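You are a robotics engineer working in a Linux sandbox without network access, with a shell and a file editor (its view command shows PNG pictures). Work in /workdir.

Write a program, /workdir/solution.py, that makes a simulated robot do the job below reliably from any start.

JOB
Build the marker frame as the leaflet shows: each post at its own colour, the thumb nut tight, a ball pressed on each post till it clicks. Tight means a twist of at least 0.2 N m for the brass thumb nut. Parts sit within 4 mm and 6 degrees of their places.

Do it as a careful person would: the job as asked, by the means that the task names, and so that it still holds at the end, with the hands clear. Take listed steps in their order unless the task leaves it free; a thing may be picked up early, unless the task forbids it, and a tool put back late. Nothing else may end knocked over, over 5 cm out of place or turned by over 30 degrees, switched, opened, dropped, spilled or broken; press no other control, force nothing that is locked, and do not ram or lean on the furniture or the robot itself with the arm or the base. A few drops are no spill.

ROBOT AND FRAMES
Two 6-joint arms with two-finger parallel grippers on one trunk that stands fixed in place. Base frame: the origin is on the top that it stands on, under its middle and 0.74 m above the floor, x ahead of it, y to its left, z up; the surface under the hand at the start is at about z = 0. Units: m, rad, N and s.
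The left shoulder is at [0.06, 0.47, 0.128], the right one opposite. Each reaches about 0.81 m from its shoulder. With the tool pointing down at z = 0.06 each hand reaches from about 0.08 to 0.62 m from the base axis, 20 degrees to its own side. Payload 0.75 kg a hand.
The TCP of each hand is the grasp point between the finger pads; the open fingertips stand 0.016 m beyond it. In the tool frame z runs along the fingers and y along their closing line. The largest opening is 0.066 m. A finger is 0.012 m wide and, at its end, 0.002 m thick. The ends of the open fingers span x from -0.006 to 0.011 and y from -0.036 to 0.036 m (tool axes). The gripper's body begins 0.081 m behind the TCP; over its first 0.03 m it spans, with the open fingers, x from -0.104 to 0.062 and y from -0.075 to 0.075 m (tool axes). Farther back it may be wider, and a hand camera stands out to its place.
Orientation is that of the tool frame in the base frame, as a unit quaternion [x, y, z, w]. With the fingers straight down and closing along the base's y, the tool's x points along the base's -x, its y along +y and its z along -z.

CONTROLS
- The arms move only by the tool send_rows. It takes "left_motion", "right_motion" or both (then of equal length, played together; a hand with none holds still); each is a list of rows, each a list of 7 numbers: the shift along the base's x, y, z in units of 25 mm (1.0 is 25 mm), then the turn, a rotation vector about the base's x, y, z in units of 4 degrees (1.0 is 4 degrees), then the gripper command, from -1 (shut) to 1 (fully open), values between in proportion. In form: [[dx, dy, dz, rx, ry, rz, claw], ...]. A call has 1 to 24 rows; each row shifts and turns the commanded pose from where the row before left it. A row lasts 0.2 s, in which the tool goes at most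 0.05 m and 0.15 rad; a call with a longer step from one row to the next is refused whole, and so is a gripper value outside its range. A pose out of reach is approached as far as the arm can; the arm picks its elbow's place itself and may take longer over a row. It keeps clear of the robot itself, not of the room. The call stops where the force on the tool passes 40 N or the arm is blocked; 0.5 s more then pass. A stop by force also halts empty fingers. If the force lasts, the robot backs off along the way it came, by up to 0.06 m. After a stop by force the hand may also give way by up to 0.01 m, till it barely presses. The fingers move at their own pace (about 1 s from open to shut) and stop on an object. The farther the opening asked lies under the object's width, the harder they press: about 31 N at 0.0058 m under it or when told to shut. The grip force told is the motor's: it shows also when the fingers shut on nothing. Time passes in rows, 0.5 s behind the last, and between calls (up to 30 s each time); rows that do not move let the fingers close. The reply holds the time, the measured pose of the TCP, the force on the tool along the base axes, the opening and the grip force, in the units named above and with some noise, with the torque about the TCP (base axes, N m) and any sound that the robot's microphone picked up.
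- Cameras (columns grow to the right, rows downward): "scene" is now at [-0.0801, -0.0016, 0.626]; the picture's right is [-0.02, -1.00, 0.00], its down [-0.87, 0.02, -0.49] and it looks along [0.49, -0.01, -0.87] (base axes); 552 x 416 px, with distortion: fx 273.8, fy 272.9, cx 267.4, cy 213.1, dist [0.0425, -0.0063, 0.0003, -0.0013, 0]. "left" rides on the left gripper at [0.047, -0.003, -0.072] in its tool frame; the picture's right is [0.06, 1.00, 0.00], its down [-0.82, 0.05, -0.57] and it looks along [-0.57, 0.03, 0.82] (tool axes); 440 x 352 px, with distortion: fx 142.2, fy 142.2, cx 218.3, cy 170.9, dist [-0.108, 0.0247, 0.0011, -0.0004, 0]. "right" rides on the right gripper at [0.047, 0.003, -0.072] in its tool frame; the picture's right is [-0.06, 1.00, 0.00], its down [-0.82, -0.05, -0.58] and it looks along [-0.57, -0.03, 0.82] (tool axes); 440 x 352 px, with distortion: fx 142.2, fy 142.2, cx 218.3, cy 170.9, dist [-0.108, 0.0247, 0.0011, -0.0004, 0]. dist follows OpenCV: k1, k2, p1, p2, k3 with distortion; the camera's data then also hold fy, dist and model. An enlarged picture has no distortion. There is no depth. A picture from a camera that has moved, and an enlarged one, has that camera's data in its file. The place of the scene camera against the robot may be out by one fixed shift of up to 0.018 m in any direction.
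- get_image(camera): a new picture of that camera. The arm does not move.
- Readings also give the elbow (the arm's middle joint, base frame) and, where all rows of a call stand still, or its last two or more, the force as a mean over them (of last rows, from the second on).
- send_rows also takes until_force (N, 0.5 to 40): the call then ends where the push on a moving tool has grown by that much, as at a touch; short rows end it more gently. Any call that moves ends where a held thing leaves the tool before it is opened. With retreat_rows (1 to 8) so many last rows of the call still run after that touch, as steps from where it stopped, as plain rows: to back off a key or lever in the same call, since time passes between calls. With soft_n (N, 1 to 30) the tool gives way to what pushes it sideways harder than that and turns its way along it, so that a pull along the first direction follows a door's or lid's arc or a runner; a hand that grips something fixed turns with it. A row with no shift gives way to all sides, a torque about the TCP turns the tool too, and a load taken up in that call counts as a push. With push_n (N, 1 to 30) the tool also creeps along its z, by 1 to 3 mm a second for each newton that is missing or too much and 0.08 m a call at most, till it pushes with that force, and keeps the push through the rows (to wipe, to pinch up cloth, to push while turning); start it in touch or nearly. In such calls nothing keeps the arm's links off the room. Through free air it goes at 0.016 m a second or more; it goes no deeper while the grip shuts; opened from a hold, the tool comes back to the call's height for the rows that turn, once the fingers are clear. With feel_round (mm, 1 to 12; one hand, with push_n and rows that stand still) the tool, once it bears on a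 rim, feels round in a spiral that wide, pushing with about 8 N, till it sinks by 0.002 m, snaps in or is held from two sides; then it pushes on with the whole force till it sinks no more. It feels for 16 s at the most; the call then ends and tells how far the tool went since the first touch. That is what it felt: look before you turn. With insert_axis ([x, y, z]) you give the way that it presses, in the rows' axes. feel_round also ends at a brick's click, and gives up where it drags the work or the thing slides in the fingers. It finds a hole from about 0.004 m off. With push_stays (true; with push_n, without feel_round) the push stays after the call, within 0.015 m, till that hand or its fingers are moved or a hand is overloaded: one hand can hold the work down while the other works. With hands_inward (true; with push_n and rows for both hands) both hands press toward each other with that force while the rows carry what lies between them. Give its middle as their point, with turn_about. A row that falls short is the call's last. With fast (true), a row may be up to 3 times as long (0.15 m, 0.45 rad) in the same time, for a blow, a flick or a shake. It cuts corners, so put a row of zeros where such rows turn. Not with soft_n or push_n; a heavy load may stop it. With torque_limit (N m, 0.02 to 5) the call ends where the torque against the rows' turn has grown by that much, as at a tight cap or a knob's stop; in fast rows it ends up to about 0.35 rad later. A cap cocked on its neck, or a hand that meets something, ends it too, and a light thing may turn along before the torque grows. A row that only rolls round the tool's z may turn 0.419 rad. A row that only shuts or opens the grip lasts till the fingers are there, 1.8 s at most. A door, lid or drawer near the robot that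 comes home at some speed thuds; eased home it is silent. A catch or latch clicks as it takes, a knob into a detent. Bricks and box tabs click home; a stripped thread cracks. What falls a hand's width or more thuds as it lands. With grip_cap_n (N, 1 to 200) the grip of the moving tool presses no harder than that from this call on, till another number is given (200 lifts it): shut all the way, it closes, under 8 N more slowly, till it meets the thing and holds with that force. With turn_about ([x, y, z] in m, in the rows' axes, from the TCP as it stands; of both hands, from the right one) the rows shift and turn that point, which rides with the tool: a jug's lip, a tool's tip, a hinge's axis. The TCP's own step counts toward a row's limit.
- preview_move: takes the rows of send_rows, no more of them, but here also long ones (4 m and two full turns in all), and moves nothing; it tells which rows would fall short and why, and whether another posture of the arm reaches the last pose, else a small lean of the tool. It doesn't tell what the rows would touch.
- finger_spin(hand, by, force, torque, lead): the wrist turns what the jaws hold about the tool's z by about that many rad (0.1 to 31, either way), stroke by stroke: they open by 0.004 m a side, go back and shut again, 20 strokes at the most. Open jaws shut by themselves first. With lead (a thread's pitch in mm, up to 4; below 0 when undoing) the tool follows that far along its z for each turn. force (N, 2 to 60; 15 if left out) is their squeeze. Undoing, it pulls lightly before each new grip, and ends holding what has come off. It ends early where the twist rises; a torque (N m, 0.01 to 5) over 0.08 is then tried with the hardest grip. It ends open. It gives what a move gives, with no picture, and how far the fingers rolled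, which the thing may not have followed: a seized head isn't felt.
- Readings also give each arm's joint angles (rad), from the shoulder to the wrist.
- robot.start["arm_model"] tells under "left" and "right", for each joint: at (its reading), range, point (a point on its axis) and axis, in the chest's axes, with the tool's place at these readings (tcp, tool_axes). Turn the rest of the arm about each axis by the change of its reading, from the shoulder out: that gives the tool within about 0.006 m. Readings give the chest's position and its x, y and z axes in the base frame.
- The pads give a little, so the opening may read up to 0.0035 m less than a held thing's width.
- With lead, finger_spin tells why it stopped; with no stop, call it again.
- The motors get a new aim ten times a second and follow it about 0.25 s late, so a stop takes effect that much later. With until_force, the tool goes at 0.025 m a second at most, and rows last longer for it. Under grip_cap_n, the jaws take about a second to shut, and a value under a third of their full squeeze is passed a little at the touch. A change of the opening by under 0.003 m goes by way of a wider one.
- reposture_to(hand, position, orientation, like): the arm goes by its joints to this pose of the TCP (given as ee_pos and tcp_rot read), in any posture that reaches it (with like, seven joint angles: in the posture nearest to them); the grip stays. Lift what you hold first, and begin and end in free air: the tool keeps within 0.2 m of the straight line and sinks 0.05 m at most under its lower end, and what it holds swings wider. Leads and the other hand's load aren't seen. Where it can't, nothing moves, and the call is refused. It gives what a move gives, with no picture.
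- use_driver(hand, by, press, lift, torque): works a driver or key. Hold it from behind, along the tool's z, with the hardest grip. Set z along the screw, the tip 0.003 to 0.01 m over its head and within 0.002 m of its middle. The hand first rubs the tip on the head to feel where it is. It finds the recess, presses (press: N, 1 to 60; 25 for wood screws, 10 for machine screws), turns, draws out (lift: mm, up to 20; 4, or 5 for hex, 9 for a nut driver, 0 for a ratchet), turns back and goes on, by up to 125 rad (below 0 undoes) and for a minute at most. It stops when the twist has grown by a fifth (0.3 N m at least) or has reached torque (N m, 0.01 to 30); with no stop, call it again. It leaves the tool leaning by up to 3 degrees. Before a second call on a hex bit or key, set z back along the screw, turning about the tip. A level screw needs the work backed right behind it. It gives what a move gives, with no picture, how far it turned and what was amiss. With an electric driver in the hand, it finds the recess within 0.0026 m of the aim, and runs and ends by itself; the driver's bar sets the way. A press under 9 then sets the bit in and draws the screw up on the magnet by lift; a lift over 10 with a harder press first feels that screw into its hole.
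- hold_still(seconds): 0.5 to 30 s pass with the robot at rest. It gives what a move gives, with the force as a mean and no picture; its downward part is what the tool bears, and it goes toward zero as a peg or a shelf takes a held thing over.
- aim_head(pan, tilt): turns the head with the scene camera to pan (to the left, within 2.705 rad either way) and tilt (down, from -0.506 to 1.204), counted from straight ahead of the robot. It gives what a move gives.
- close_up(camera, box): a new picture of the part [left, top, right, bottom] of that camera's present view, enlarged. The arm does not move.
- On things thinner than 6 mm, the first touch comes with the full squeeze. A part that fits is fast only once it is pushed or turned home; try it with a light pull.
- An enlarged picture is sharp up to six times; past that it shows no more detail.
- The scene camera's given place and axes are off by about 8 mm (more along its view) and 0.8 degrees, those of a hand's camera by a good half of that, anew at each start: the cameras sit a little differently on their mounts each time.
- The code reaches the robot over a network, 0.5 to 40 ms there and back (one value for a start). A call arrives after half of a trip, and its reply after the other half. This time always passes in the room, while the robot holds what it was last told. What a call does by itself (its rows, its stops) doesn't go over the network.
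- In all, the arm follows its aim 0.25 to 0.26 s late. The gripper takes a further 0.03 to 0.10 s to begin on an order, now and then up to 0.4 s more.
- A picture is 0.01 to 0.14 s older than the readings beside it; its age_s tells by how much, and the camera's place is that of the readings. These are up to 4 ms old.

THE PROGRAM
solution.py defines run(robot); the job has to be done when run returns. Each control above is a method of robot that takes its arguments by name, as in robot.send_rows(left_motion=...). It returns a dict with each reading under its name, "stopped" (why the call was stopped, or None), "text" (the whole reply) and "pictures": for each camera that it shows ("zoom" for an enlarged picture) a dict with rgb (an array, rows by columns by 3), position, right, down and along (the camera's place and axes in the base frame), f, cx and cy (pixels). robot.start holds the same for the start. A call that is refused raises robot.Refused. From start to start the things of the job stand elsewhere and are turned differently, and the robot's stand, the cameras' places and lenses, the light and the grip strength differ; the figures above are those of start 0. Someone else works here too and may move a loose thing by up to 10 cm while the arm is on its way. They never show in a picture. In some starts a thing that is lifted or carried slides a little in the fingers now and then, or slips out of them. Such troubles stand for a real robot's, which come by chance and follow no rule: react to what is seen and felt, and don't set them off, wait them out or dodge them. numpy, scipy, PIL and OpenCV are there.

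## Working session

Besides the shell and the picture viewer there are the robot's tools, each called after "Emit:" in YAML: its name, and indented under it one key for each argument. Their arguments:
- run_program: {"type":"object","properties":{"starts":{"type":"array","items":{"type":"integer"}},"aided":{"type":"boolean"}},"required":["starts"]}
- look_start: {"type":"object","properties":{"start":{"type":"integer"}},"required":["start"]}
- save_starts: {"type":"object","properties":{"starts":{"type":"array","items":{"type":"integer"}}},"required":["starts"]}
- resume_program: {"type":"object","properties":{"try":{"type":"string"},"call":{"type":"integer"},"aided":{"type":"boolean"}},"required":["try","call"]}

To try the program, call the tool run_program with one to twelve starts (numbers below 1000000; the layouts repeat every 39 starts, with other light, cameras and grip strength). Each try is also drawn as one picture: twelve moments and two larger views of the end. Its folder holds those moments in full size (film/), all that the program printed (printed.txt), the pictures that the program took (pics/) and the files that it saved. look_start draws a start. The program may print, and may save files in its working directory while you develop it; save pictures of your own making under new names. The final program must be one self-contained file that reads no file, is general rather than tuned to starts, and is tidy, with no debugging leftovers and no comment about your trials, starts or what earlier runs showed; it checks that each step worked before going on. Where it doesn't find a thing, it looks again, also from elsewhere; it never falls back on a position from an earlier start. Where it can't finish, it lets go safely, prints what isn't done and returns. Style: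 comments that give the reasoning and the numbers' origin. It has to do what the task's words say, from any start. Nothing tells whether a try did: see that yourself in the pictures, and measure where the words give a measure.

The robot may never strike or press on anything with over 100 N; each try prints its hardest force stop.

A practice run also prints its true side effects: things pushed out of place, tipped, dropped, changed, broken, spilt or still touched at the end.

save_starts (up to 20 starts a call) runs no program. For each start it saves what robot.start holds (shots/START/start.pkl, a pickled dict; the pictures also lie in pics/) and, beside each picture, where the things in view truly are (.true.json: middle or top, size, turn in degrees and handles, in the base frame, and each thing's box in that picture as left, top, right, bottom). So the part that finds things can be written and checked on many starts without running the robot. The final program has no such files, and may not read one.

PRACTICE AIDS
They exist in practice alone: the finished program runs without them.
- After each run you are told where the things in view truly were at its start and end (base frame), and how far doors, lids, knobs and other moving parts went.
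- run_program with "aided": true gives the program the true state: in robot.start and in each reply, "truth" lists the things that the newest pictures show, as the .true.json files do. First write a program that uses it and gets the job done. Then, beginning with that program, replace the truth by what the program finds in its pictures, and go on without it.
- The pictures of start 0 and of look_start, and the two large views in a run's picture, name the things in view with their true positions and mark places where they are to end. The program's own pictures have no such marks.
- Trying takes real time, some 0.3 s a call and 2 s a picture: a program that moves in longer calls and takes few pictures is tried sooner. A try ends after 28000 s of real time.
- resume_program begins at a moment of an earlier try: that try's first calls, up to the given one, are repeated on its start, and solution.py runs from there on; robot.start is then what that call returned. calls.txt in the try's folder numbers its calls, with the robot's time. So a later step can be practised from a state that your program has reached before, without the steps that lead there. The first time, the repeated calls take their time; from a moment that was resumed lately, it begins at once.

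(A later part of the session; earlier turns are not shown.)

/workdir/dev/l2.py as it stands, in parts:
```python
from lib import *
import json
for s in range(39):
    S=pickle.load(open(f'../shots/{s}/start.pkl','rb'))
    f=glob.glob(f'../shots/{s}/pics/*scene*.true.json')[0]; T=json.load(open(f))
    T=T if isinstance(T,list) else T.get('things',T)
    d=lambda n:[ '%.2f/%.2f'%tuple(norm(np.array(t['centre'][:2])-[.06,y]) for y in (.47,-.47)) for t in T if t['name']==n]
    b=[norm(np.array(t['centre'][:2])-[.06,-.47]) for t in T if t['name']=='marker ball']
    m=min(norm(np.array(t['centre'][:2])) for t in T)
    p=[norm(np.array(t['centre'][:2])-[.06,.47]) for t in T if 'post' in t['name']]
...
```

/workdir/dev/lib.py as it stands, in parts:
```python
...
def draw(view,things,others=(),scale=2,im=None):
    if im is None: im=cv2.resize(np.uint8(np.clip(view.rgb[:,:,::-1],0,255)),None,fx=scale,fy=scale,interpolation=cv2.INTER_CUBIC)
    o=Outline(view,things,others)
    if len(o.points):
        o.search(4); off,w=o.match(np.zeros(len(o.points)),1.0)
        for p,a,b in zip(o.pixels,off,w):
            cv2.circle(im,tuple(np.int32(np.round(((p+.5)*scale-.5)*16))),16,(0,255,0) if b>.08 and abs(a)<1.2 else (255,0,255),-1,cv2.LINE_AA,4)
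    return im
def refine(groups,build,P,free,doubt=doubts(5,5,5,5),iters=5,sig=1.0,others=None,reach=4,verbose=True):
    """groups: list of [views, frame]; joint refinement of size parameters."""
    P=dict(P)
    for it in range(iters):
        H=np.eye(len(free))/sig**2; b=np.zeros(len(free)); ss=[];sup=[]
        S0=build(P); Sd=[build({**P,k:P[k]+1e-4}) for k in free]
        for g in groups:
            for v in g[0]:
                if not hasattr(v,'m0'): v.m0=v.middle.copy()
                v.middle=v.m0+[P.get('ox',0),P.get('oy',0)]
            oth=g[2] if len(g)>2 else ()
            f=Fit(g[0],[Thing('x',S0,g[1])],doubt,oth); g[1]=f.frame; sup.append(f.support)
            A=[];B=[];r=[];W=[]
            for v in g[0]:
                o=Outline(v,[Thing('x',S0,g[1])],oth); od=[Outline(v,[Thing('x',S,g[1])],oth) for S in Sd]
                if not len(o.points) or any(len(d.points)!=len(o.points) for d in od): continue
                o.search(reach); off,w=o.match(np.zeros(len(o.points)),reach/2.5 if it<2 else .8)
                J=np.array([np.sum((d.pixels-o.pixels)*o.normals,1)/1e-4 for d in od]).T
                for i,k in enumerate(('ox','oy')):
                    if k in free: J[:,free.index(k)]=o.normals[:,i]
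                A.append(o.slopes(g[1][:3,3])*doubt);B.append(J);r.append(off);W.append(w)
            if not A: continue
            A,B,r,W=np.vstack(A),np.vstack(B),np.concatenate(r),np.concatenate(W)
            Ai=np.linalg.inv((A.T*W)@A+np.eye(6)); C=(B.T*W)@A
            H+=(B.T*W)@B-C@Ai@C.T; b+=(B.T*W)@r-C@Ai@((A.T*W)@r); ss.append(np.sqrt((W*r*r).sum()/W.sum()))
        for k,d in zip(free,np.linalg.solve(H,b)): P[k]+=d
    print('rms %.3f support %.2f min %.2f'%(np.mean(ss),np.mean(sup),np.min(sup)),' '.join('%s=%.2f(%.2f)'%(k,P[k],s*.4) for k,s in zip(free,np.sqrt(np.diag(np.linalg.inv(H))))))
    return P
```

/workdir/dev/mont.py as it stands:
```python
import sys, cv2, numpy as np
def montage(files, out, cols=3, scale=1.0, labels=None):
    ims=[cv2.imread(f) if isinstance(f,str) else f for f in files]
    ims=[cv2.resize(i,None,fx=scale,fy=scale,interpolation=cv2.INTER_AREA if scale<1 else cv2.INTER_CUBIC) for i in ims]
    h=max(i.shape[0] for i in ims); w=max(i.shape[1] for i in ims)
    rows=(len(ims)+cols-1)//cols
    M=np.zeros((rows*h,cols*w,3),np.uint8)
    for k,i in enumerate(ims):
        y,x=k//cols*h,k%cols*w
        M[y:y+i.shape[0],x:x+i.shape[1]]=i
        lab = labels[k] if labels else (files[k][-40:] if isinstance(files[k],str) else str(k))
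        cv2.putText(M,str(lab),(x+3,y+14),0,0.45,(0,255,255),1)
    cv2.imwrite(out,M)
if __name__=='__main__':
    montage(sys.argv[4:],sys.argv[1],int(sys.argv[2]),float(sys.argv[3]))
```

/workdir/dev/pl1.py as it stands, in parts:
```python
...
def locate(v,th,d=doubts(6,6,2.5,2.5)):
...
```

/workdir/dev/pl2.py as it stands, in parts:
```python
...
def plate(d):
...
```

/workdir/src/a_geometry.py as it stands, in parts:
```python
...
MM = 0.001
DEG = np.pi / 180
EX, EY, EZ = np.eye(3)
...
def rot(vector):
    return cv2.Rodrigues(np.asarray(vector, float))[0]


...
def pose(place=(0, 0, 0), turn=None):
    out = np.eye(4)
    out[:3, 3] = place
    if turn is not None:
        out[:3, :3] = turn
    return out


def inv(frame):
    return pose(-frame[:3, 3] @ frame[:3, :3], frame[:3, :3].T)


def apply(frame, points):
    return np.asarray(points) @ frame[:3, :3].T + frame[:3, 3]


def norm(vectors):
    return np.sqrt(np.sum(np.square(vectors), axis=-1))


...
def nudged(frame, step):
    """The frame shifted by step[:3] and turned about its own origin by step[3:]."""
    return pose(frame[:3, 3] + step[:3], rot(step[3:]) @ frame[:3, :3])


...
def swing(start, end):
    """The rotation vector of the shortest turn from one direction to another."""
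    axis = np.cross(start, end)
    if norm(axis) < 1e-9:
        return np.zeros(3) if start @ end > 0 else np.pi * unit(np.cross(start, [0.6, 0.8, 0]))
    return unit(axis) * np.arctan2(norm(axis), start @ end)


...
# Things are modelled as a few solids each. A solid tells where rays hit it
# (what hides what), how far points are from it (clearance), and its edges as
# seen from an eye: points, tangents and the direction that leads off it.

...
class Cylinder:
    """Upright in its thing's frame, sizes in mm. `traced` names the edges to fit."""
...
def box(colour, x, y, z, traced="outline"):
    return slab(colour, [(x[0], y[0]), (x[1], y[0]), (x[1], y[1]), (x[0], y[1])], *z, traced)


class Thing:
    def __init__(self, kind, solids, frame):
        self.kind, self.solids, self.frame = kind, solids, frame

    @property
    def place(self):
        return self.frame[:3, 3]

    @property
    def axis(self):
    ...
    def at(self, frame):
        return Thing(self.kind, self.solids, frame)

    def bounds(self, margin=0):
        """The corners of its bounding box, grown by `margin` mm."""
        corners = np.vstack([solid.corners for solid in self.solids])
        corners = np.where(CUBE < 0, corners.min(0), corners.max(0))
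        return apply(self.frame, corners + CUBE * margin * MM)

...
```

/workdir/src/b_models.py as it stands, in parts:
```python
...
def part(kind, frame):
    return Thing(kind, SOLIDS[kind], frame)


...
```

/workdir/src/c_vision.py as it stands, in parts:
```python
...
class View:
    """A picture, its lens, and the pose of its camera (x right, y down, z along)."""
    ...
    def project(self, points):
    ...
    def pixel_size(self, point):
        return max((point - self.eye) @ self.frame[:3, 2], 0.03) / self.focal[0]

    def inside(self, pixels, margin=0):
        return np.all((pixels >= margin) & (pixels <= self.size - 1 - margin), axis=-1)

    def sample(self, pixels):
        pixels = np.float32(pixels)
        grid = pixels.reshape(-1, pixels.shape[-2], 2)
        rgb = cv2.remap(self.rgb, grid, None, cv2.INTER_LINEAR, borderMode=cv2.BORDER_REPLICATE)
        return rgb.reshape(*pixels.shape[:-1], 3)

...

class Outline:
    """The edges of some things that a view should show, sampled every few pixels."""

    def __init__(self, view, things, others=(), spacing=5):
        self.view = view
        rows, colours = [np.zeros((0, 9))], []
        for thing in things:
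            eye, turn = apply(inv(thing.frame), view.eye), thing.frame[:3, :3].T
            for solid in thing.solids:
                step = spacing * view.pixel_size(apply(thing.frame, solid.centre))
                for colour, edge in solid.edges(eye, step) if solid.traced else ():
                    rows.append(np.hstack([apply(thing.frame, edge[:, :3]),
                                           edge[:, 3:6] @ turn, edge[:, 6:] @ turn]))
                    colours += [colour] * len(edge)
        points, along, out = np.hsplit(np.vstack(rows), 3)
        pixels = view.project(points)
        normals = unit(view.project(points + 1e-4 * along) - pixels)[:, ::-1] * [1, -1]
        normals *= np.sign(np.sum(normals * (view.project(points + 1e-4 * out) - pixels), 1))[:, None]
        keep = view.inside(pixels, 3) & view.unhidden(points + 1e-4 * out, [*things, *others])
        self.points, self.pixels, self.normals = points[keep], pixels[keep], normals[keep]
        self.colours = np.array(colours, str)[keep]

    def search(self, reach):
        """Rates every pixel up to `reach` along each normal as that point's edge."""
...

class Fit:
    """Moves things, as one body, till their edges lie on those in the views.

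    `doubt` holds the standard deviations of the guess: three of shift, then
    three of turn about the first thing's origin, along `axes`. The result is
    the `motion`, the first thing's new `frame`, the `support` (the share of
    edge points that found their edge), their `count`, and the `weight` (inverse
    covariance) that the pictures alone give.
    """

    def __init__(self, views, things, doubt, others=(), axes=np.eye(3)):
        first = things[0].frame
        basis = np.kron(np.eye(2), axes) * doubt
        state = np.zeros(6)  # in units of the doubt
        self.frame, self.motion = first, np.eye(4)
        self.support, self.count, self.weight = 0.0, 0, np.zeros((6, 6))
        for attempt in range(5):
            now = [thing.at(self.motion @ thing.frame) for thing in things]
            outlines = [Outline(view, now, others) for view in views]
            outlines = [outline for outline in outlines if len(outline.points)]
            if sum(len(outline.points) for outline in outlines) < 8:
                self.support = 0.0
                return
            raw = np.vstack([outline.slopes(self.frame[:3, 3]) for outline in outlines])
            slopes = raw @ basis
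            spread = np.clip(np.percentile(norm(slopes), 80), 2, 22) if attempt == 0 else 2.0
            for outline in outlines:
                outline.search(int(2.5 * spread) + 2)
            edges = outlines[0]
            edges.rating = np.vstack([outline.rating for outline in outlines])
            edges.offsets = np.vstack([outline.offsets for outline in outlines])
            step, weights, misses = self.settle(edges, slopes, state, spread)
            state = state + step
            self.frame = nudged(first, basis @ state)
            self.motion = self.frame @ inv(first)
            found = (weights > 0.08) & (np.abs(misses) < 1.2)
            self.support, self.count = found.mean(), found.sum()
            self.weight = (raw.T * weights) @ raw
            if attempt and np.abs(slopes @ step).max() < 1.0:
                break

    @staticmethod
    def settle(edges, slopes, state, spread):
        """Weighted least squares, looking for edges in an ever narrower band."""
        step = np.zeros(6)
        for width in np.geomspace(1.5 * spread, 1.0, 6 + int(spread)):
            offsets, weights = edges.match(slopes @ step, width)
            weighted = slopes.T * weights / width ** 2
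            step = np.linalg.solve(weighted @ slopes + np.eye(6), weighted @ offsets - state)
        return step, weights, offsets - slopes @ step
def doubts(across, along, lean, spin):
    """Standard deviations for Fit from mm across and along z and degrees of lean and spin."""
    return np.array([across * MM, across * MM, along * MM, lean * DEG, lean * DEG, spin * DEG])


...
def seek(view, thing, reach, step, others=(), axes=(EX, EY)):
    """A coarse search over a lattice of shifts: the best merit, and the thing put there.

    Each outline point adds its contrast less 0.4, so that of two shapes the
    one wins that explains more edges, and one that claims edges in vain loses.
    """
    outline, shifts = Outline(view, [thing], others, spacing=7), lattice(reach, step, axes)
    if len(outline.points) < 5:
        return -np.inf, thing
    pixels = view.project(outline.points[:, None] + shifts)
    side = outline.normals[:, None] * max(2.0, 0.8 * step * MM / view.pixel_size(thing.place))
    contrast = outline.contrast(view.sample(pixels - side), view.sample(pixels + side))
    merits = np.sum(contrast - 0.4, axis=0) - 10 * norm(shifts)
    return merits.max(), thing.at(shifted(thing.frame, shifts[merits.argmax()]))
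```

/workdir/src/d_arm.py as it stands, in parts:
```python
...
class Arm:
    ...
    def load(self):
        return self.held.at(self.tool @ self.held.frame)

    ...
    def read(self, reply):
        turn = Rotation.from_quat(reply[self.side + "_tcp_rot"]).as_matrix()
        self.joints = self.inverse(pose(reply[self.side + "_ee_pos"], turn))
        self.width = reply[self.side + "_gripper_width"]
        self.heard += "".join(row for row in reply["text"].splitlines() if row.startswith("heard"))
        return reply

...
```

View /workdir/view/a.png

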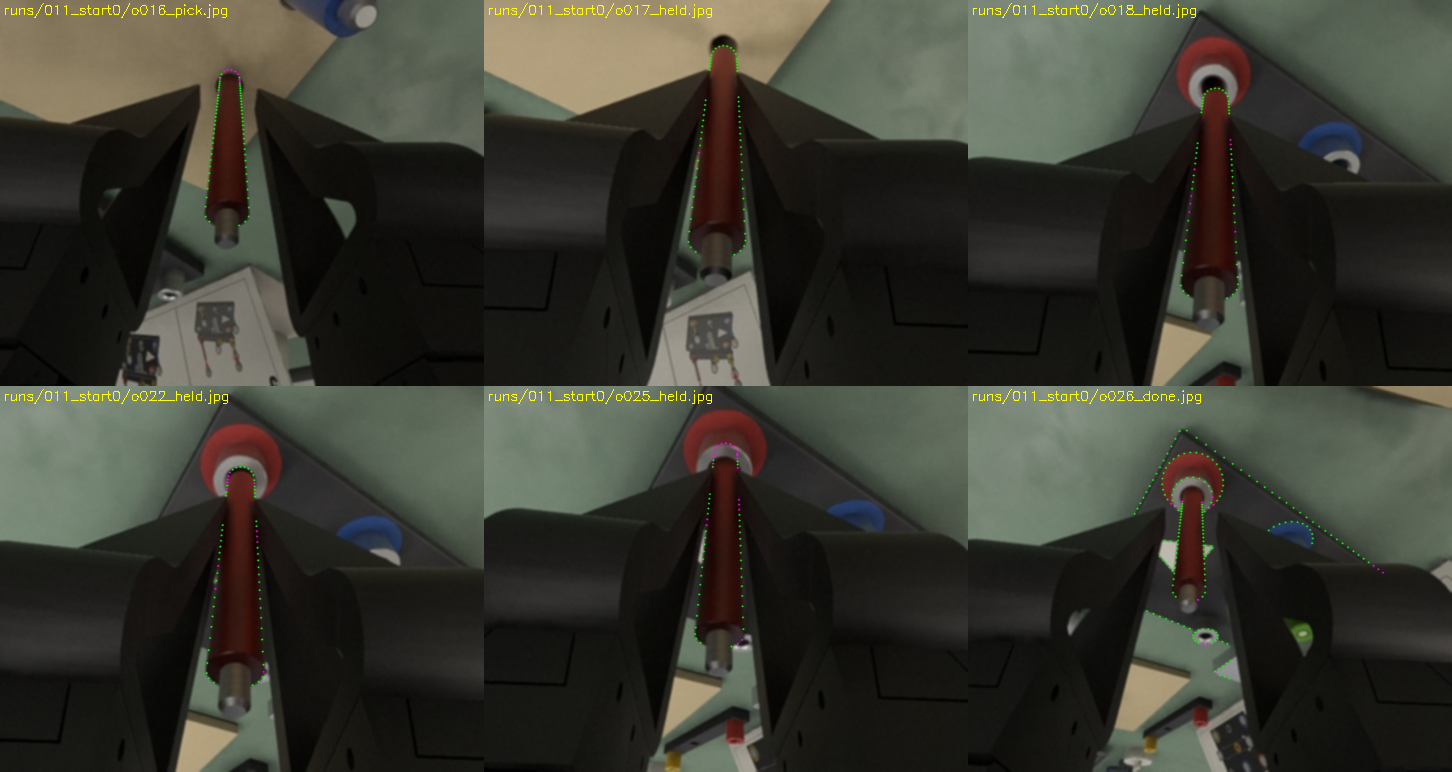

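```bash
cd /workdir && python3 - <<'E'
import re
s=open('src/a_geometry.py').read()
s=re.sub(r'\n    def distance\(self, points\):\n(        .*\n)+','',s)
s=s.replace('''# (what hides what), how far points are from it (clearance), and its edges as
# seen from an eye: points, tangents and the direction that leads off it.''','''# (what hides what, and how high it is), and its edges as seen from an eye:
# points, tangents and the direction that leads off it.''')
s=s.replace('''class Thing:
''','''class Offset:
    """A solid set off from its thing's origin, as a part is on the plate."""

    def __init__(self, solid, by):
        self.solid, self.by, self.colour, self.traced = solid, by, solid.colour, solid.traced
        self.centre, self.corners = solid.centre + by, solid.corners + by

    def hit(self, eye, rays):
        return self.solid.hit(eye - self.by, rays)

    def edges(self, eye, step):
        for colour, edge in self.solid.edges(eye - self.by, step):
            yield colour, edge + np.r_[self.by, np.zeros(6)]


class Thing:
''').replace('''    def bounds(''','''    def toward(self, frame):
        """The part at another pose. All but the bar are round, and keep their spin."""
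        if self.kind != "bar":
            frame = pose(frame[:3, 3], rot(swing(self.axis, frame[:3, 2])) @ self.frame[:3, :3])
        return self.at(frame)

    def bounds(''')
open('src/a_geometry.py','w').write(s)
s=open('src/c_vision.py').read()
a=s.index('class Outline'); b=s.index('        points, along, out = np.hsplit')
s=s[:a]+'''class Outline:
    """The edges of a thing that a view should show, sampled every few pixels."""

    def __init__(self, view, thing, others=(), spacing=5):
        self.view = view
        rows, colours = [np.zeros((0, 9))], []
        eye, turn = apply(inv(thing.frame), view.eye), thing.frame[:3, :3].T
        for solid in thing.solids:
            step = spacing * view.pixel_size(apply(thing.frame, solid.centre))
            for colour, edge in solid.edges(eye, step) if solid.traced else ():
                rows.append(np.hstack([apply(thing.frame, edge[:, :3]),
                                       edge[:, 3:6] @ turn, edge[:, 6:] @ turn]))
                colours += [colour] * len(edge)
'''+s[b:]
s=s.replace('[*things, *others])\n        self.points','[thing, *others])\n        self.points')
a=s.index('class Fit'); b=s.index('    @staticmethod')
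s=s[:a]+'''class Fit:
    """Moves a guess till its edges lie on those in the views.

    `doubt` holds the standard deviations of the guess: three of shift, then
    three of turn. The result is the `thing`, the `count` of edge points that
    found their edge, their share of all (`support`), and a `merit` that also
    charges for the rest, so that different guesses can be compared.
    """

    def __init__(self, views, guess, doubt, others=()):
        state = np.zeros(6)  # in units of the doubt
        self.thing = guess
        for attempt in range(5):
            self.support, self.count, self.merit = 0.0, 0, -np.inf
            outlines = [Outline(view, self.thing, others) for view in views]
            outlines = [outline for outline in outlines if len(outline.points)]
            if sum(len(outline.points) for outline in outlines) < 8:
                return
            slopes = np.vstack([outline.slopes(self.thing.place) for outline in outlines]) * doubt
            spread = np.clip(np.percentile(norm(slopes), 80), 2, 22) if attempt == 0 else 2.0
            for outline in outlines:
                outline.search(int(2.5 * spread) + 2)
            edges = outlines[0]
            edges.rating = np.vstack([outline.rating for outline in outlines])
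            edges.offsets = np.vstack([outline.offsets for outline in outlines])
            step, weights, misses = self.settle(edges, slopes, state, spread)
            state = state + step
            self.thing = guess.at(nudged(guess.frame, doubt * state))
            found = (weights > 0.08) & (np.abs(misses) < 1.2)
            self.support, self.count = found.mean(), found.sum()
            self.merit = self.count - 0.7 * np.sum(~found)
            if attempt and np.abs(slopes @ step).max() < 1.0:
                break

'''+s[b:]
s=s.replace('Outline(view, [thing], others, spacing=7)','Outline(view, thing, others, spacing=7)')
s+='''def locate(view, guesses, reach, step, doubt, others=()):
    """The best fit that comes of some guesses, each up to `reach` mm off."""
    ranked = sorted((seek(view, guess, reach, step, others) for guess in guesses),
                    key=lambda found: -found[0])
    fits = [Fit([view], guess, doubt, others) for _, guess in ranked[:4]]
    return max(fits, key=lambda fit: fit.merit)


'''
open('src/c_vision.py','w').write(s)
s=open('dev/lib.py').read()
s=s.replace("o=Outline(v,[Thing('x',S0,g[1])],oth); od=[Outline(v,[Thing('x',S,g[1])],oth)","o=Outline(v,Thing('x',S0,g[1]),oth); od=[Outline(v,Thing('x',S,g[1]),oth)").replace("Fit(g[0],[Thing('x',S0,g[1])],doubt,oth); g[1]=f.frame","Fit(g[0],Thing('x',S0,g[1]),doubt,oth); g[1]=f.thing.frame")
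s=s.replace('''    o=Outline(view,things,others)
    if len(o.points):
''','''    for t in things:
        o=Outline(view,t,[x for x in [*things,*others] if x is not t])
        if not len(o.points): continue
''')
s+='''
import json
def loadpic(f):
    p=json.load(open(f[:-4]+'.json')); p['rgb']=cv2.imread(f)[:,:,::-1].copy(); return p
def truth(s):
    T=json.load(open(glob.glob(f'/workdir/shots/{s%39}/pics/*scene*.true.json')[0])); return T if isinstance(T,list) else T['things']
U=doubts(1,1,1,1)
'''
open('dev/lib.py','w').write(s)
E
cd dev; cat > m1.py <<'E'
from lib import *
ims=[]
R=Thing('r',[Cylinder('light',50,0,30),box('dark',(-32,32),(-32,32),(30,80)),Cylinder('dark',25,80,300),Cylinder('dark',110,0,20,(60,470)),Cylinder('dark',60,20,150,(60,470))],pose())
for s,f in ((30,'../runs/012_start30/pics/007_zoom.png'),(7,'../runs/012_start7/pics/008_zoom.png')):
    v=View(loadpic(f)); t=truth(s)[0]; P=part('plate',pose([*t['centre'][:2],0],rot(EZ*t['yaw']*DEG)))
    g=locate(v,[P.at(nudged(P.frame,U*[0,0,z,0,0,a])) for z in(-20,0,20) for a in (-4,0,4)],60,5,doubts(5,12,3,3)); g=Fit([v],g.thing,doubts(5,12,3,3)); print(g.support)
    v.frame=P.frame@inv(g.thing.frame)@v.frame; ims.append(draw(v,[R,P]))
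montage(ims,'../view/a.png',2,.85)
for s in (2,14,19,24):
    S,log=pickle.load(open(f'/workdir/runs/005_start{s}/log.pkl','rb')); t=truth(s)[0]; P=part('plate',pose([*t['centre'][:2],0],rot(EZ*t['yaw']*DEG)))
    pic=lambda tag:[e[3] for e in log if e[0]=='pic' and e[1]==tag]
    v=View(pic('marker plate')[0]); g=locate(v,[P],40,4,doubts(5,12,2,2)); g=Fit([v],g.thing,doubts(5,12,3,3)); C=P.frame@inv(g.thing.frame)
    G=np.dstack([*np.mgrid[-50:550,-500:700]*MM,np.full((600,1200),.014)]); top=np.zeros((600,1200,3),np.float32)
    for p in pic('tile'):
        v=View(p); v.frame=C@v.frame; px=v.project(G); m=v.inside(px); top[m]=v.sample(px)[m]
    h=cv2.cvtColor(top,cv2.COLOR_RGB2HSV); m=np.uint8((abs(h[...,0]-40)<18)&(h[...,1]>.15)&(h[...,1]<.45)&(h[...,2]>110))
    for c in cv2.findContours(cv2.morphologyEx(m,cv2.MORPH_OPEN,np.ones((5,5))),cv2.RETR_EXTERNAL,cv2.CHAIN_APPROX_NONE)[0]:
        if cv2.contourArea(c)>8000: print(s,np.round(np.hstack(cv2.minAreaRect(c)),1))
    if s==24: cv2.imwrite('../view/b.png',top[::-1,::-1,::-1])
E
rm -f ../view/*; python3 m1.py
```

```text
0.7676348547717843
0.774468085106383
2 [289.6 320.2 209.  150.1   2.5]
2 [793.1 287.  143.6 182.2  79.1]
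14 [327.5 344.7 150.4 209.3  85.1]
14 [856.5 326.5 141.  181.   90. ]
19 [271.5 272.5 209.  151.    0. ]
19 [788.7 289.1 149.9 182.9  69.7]
24 [957.1 335.9 184.3 143.7   1.2]
24 [469.5 321.5 151.  209.   90. ][ WARN:0@2.220] global loadsave.cpp:1063 imwrite_ Unsupported depth image for selected encoder is fallbacked to CV_8U.
```

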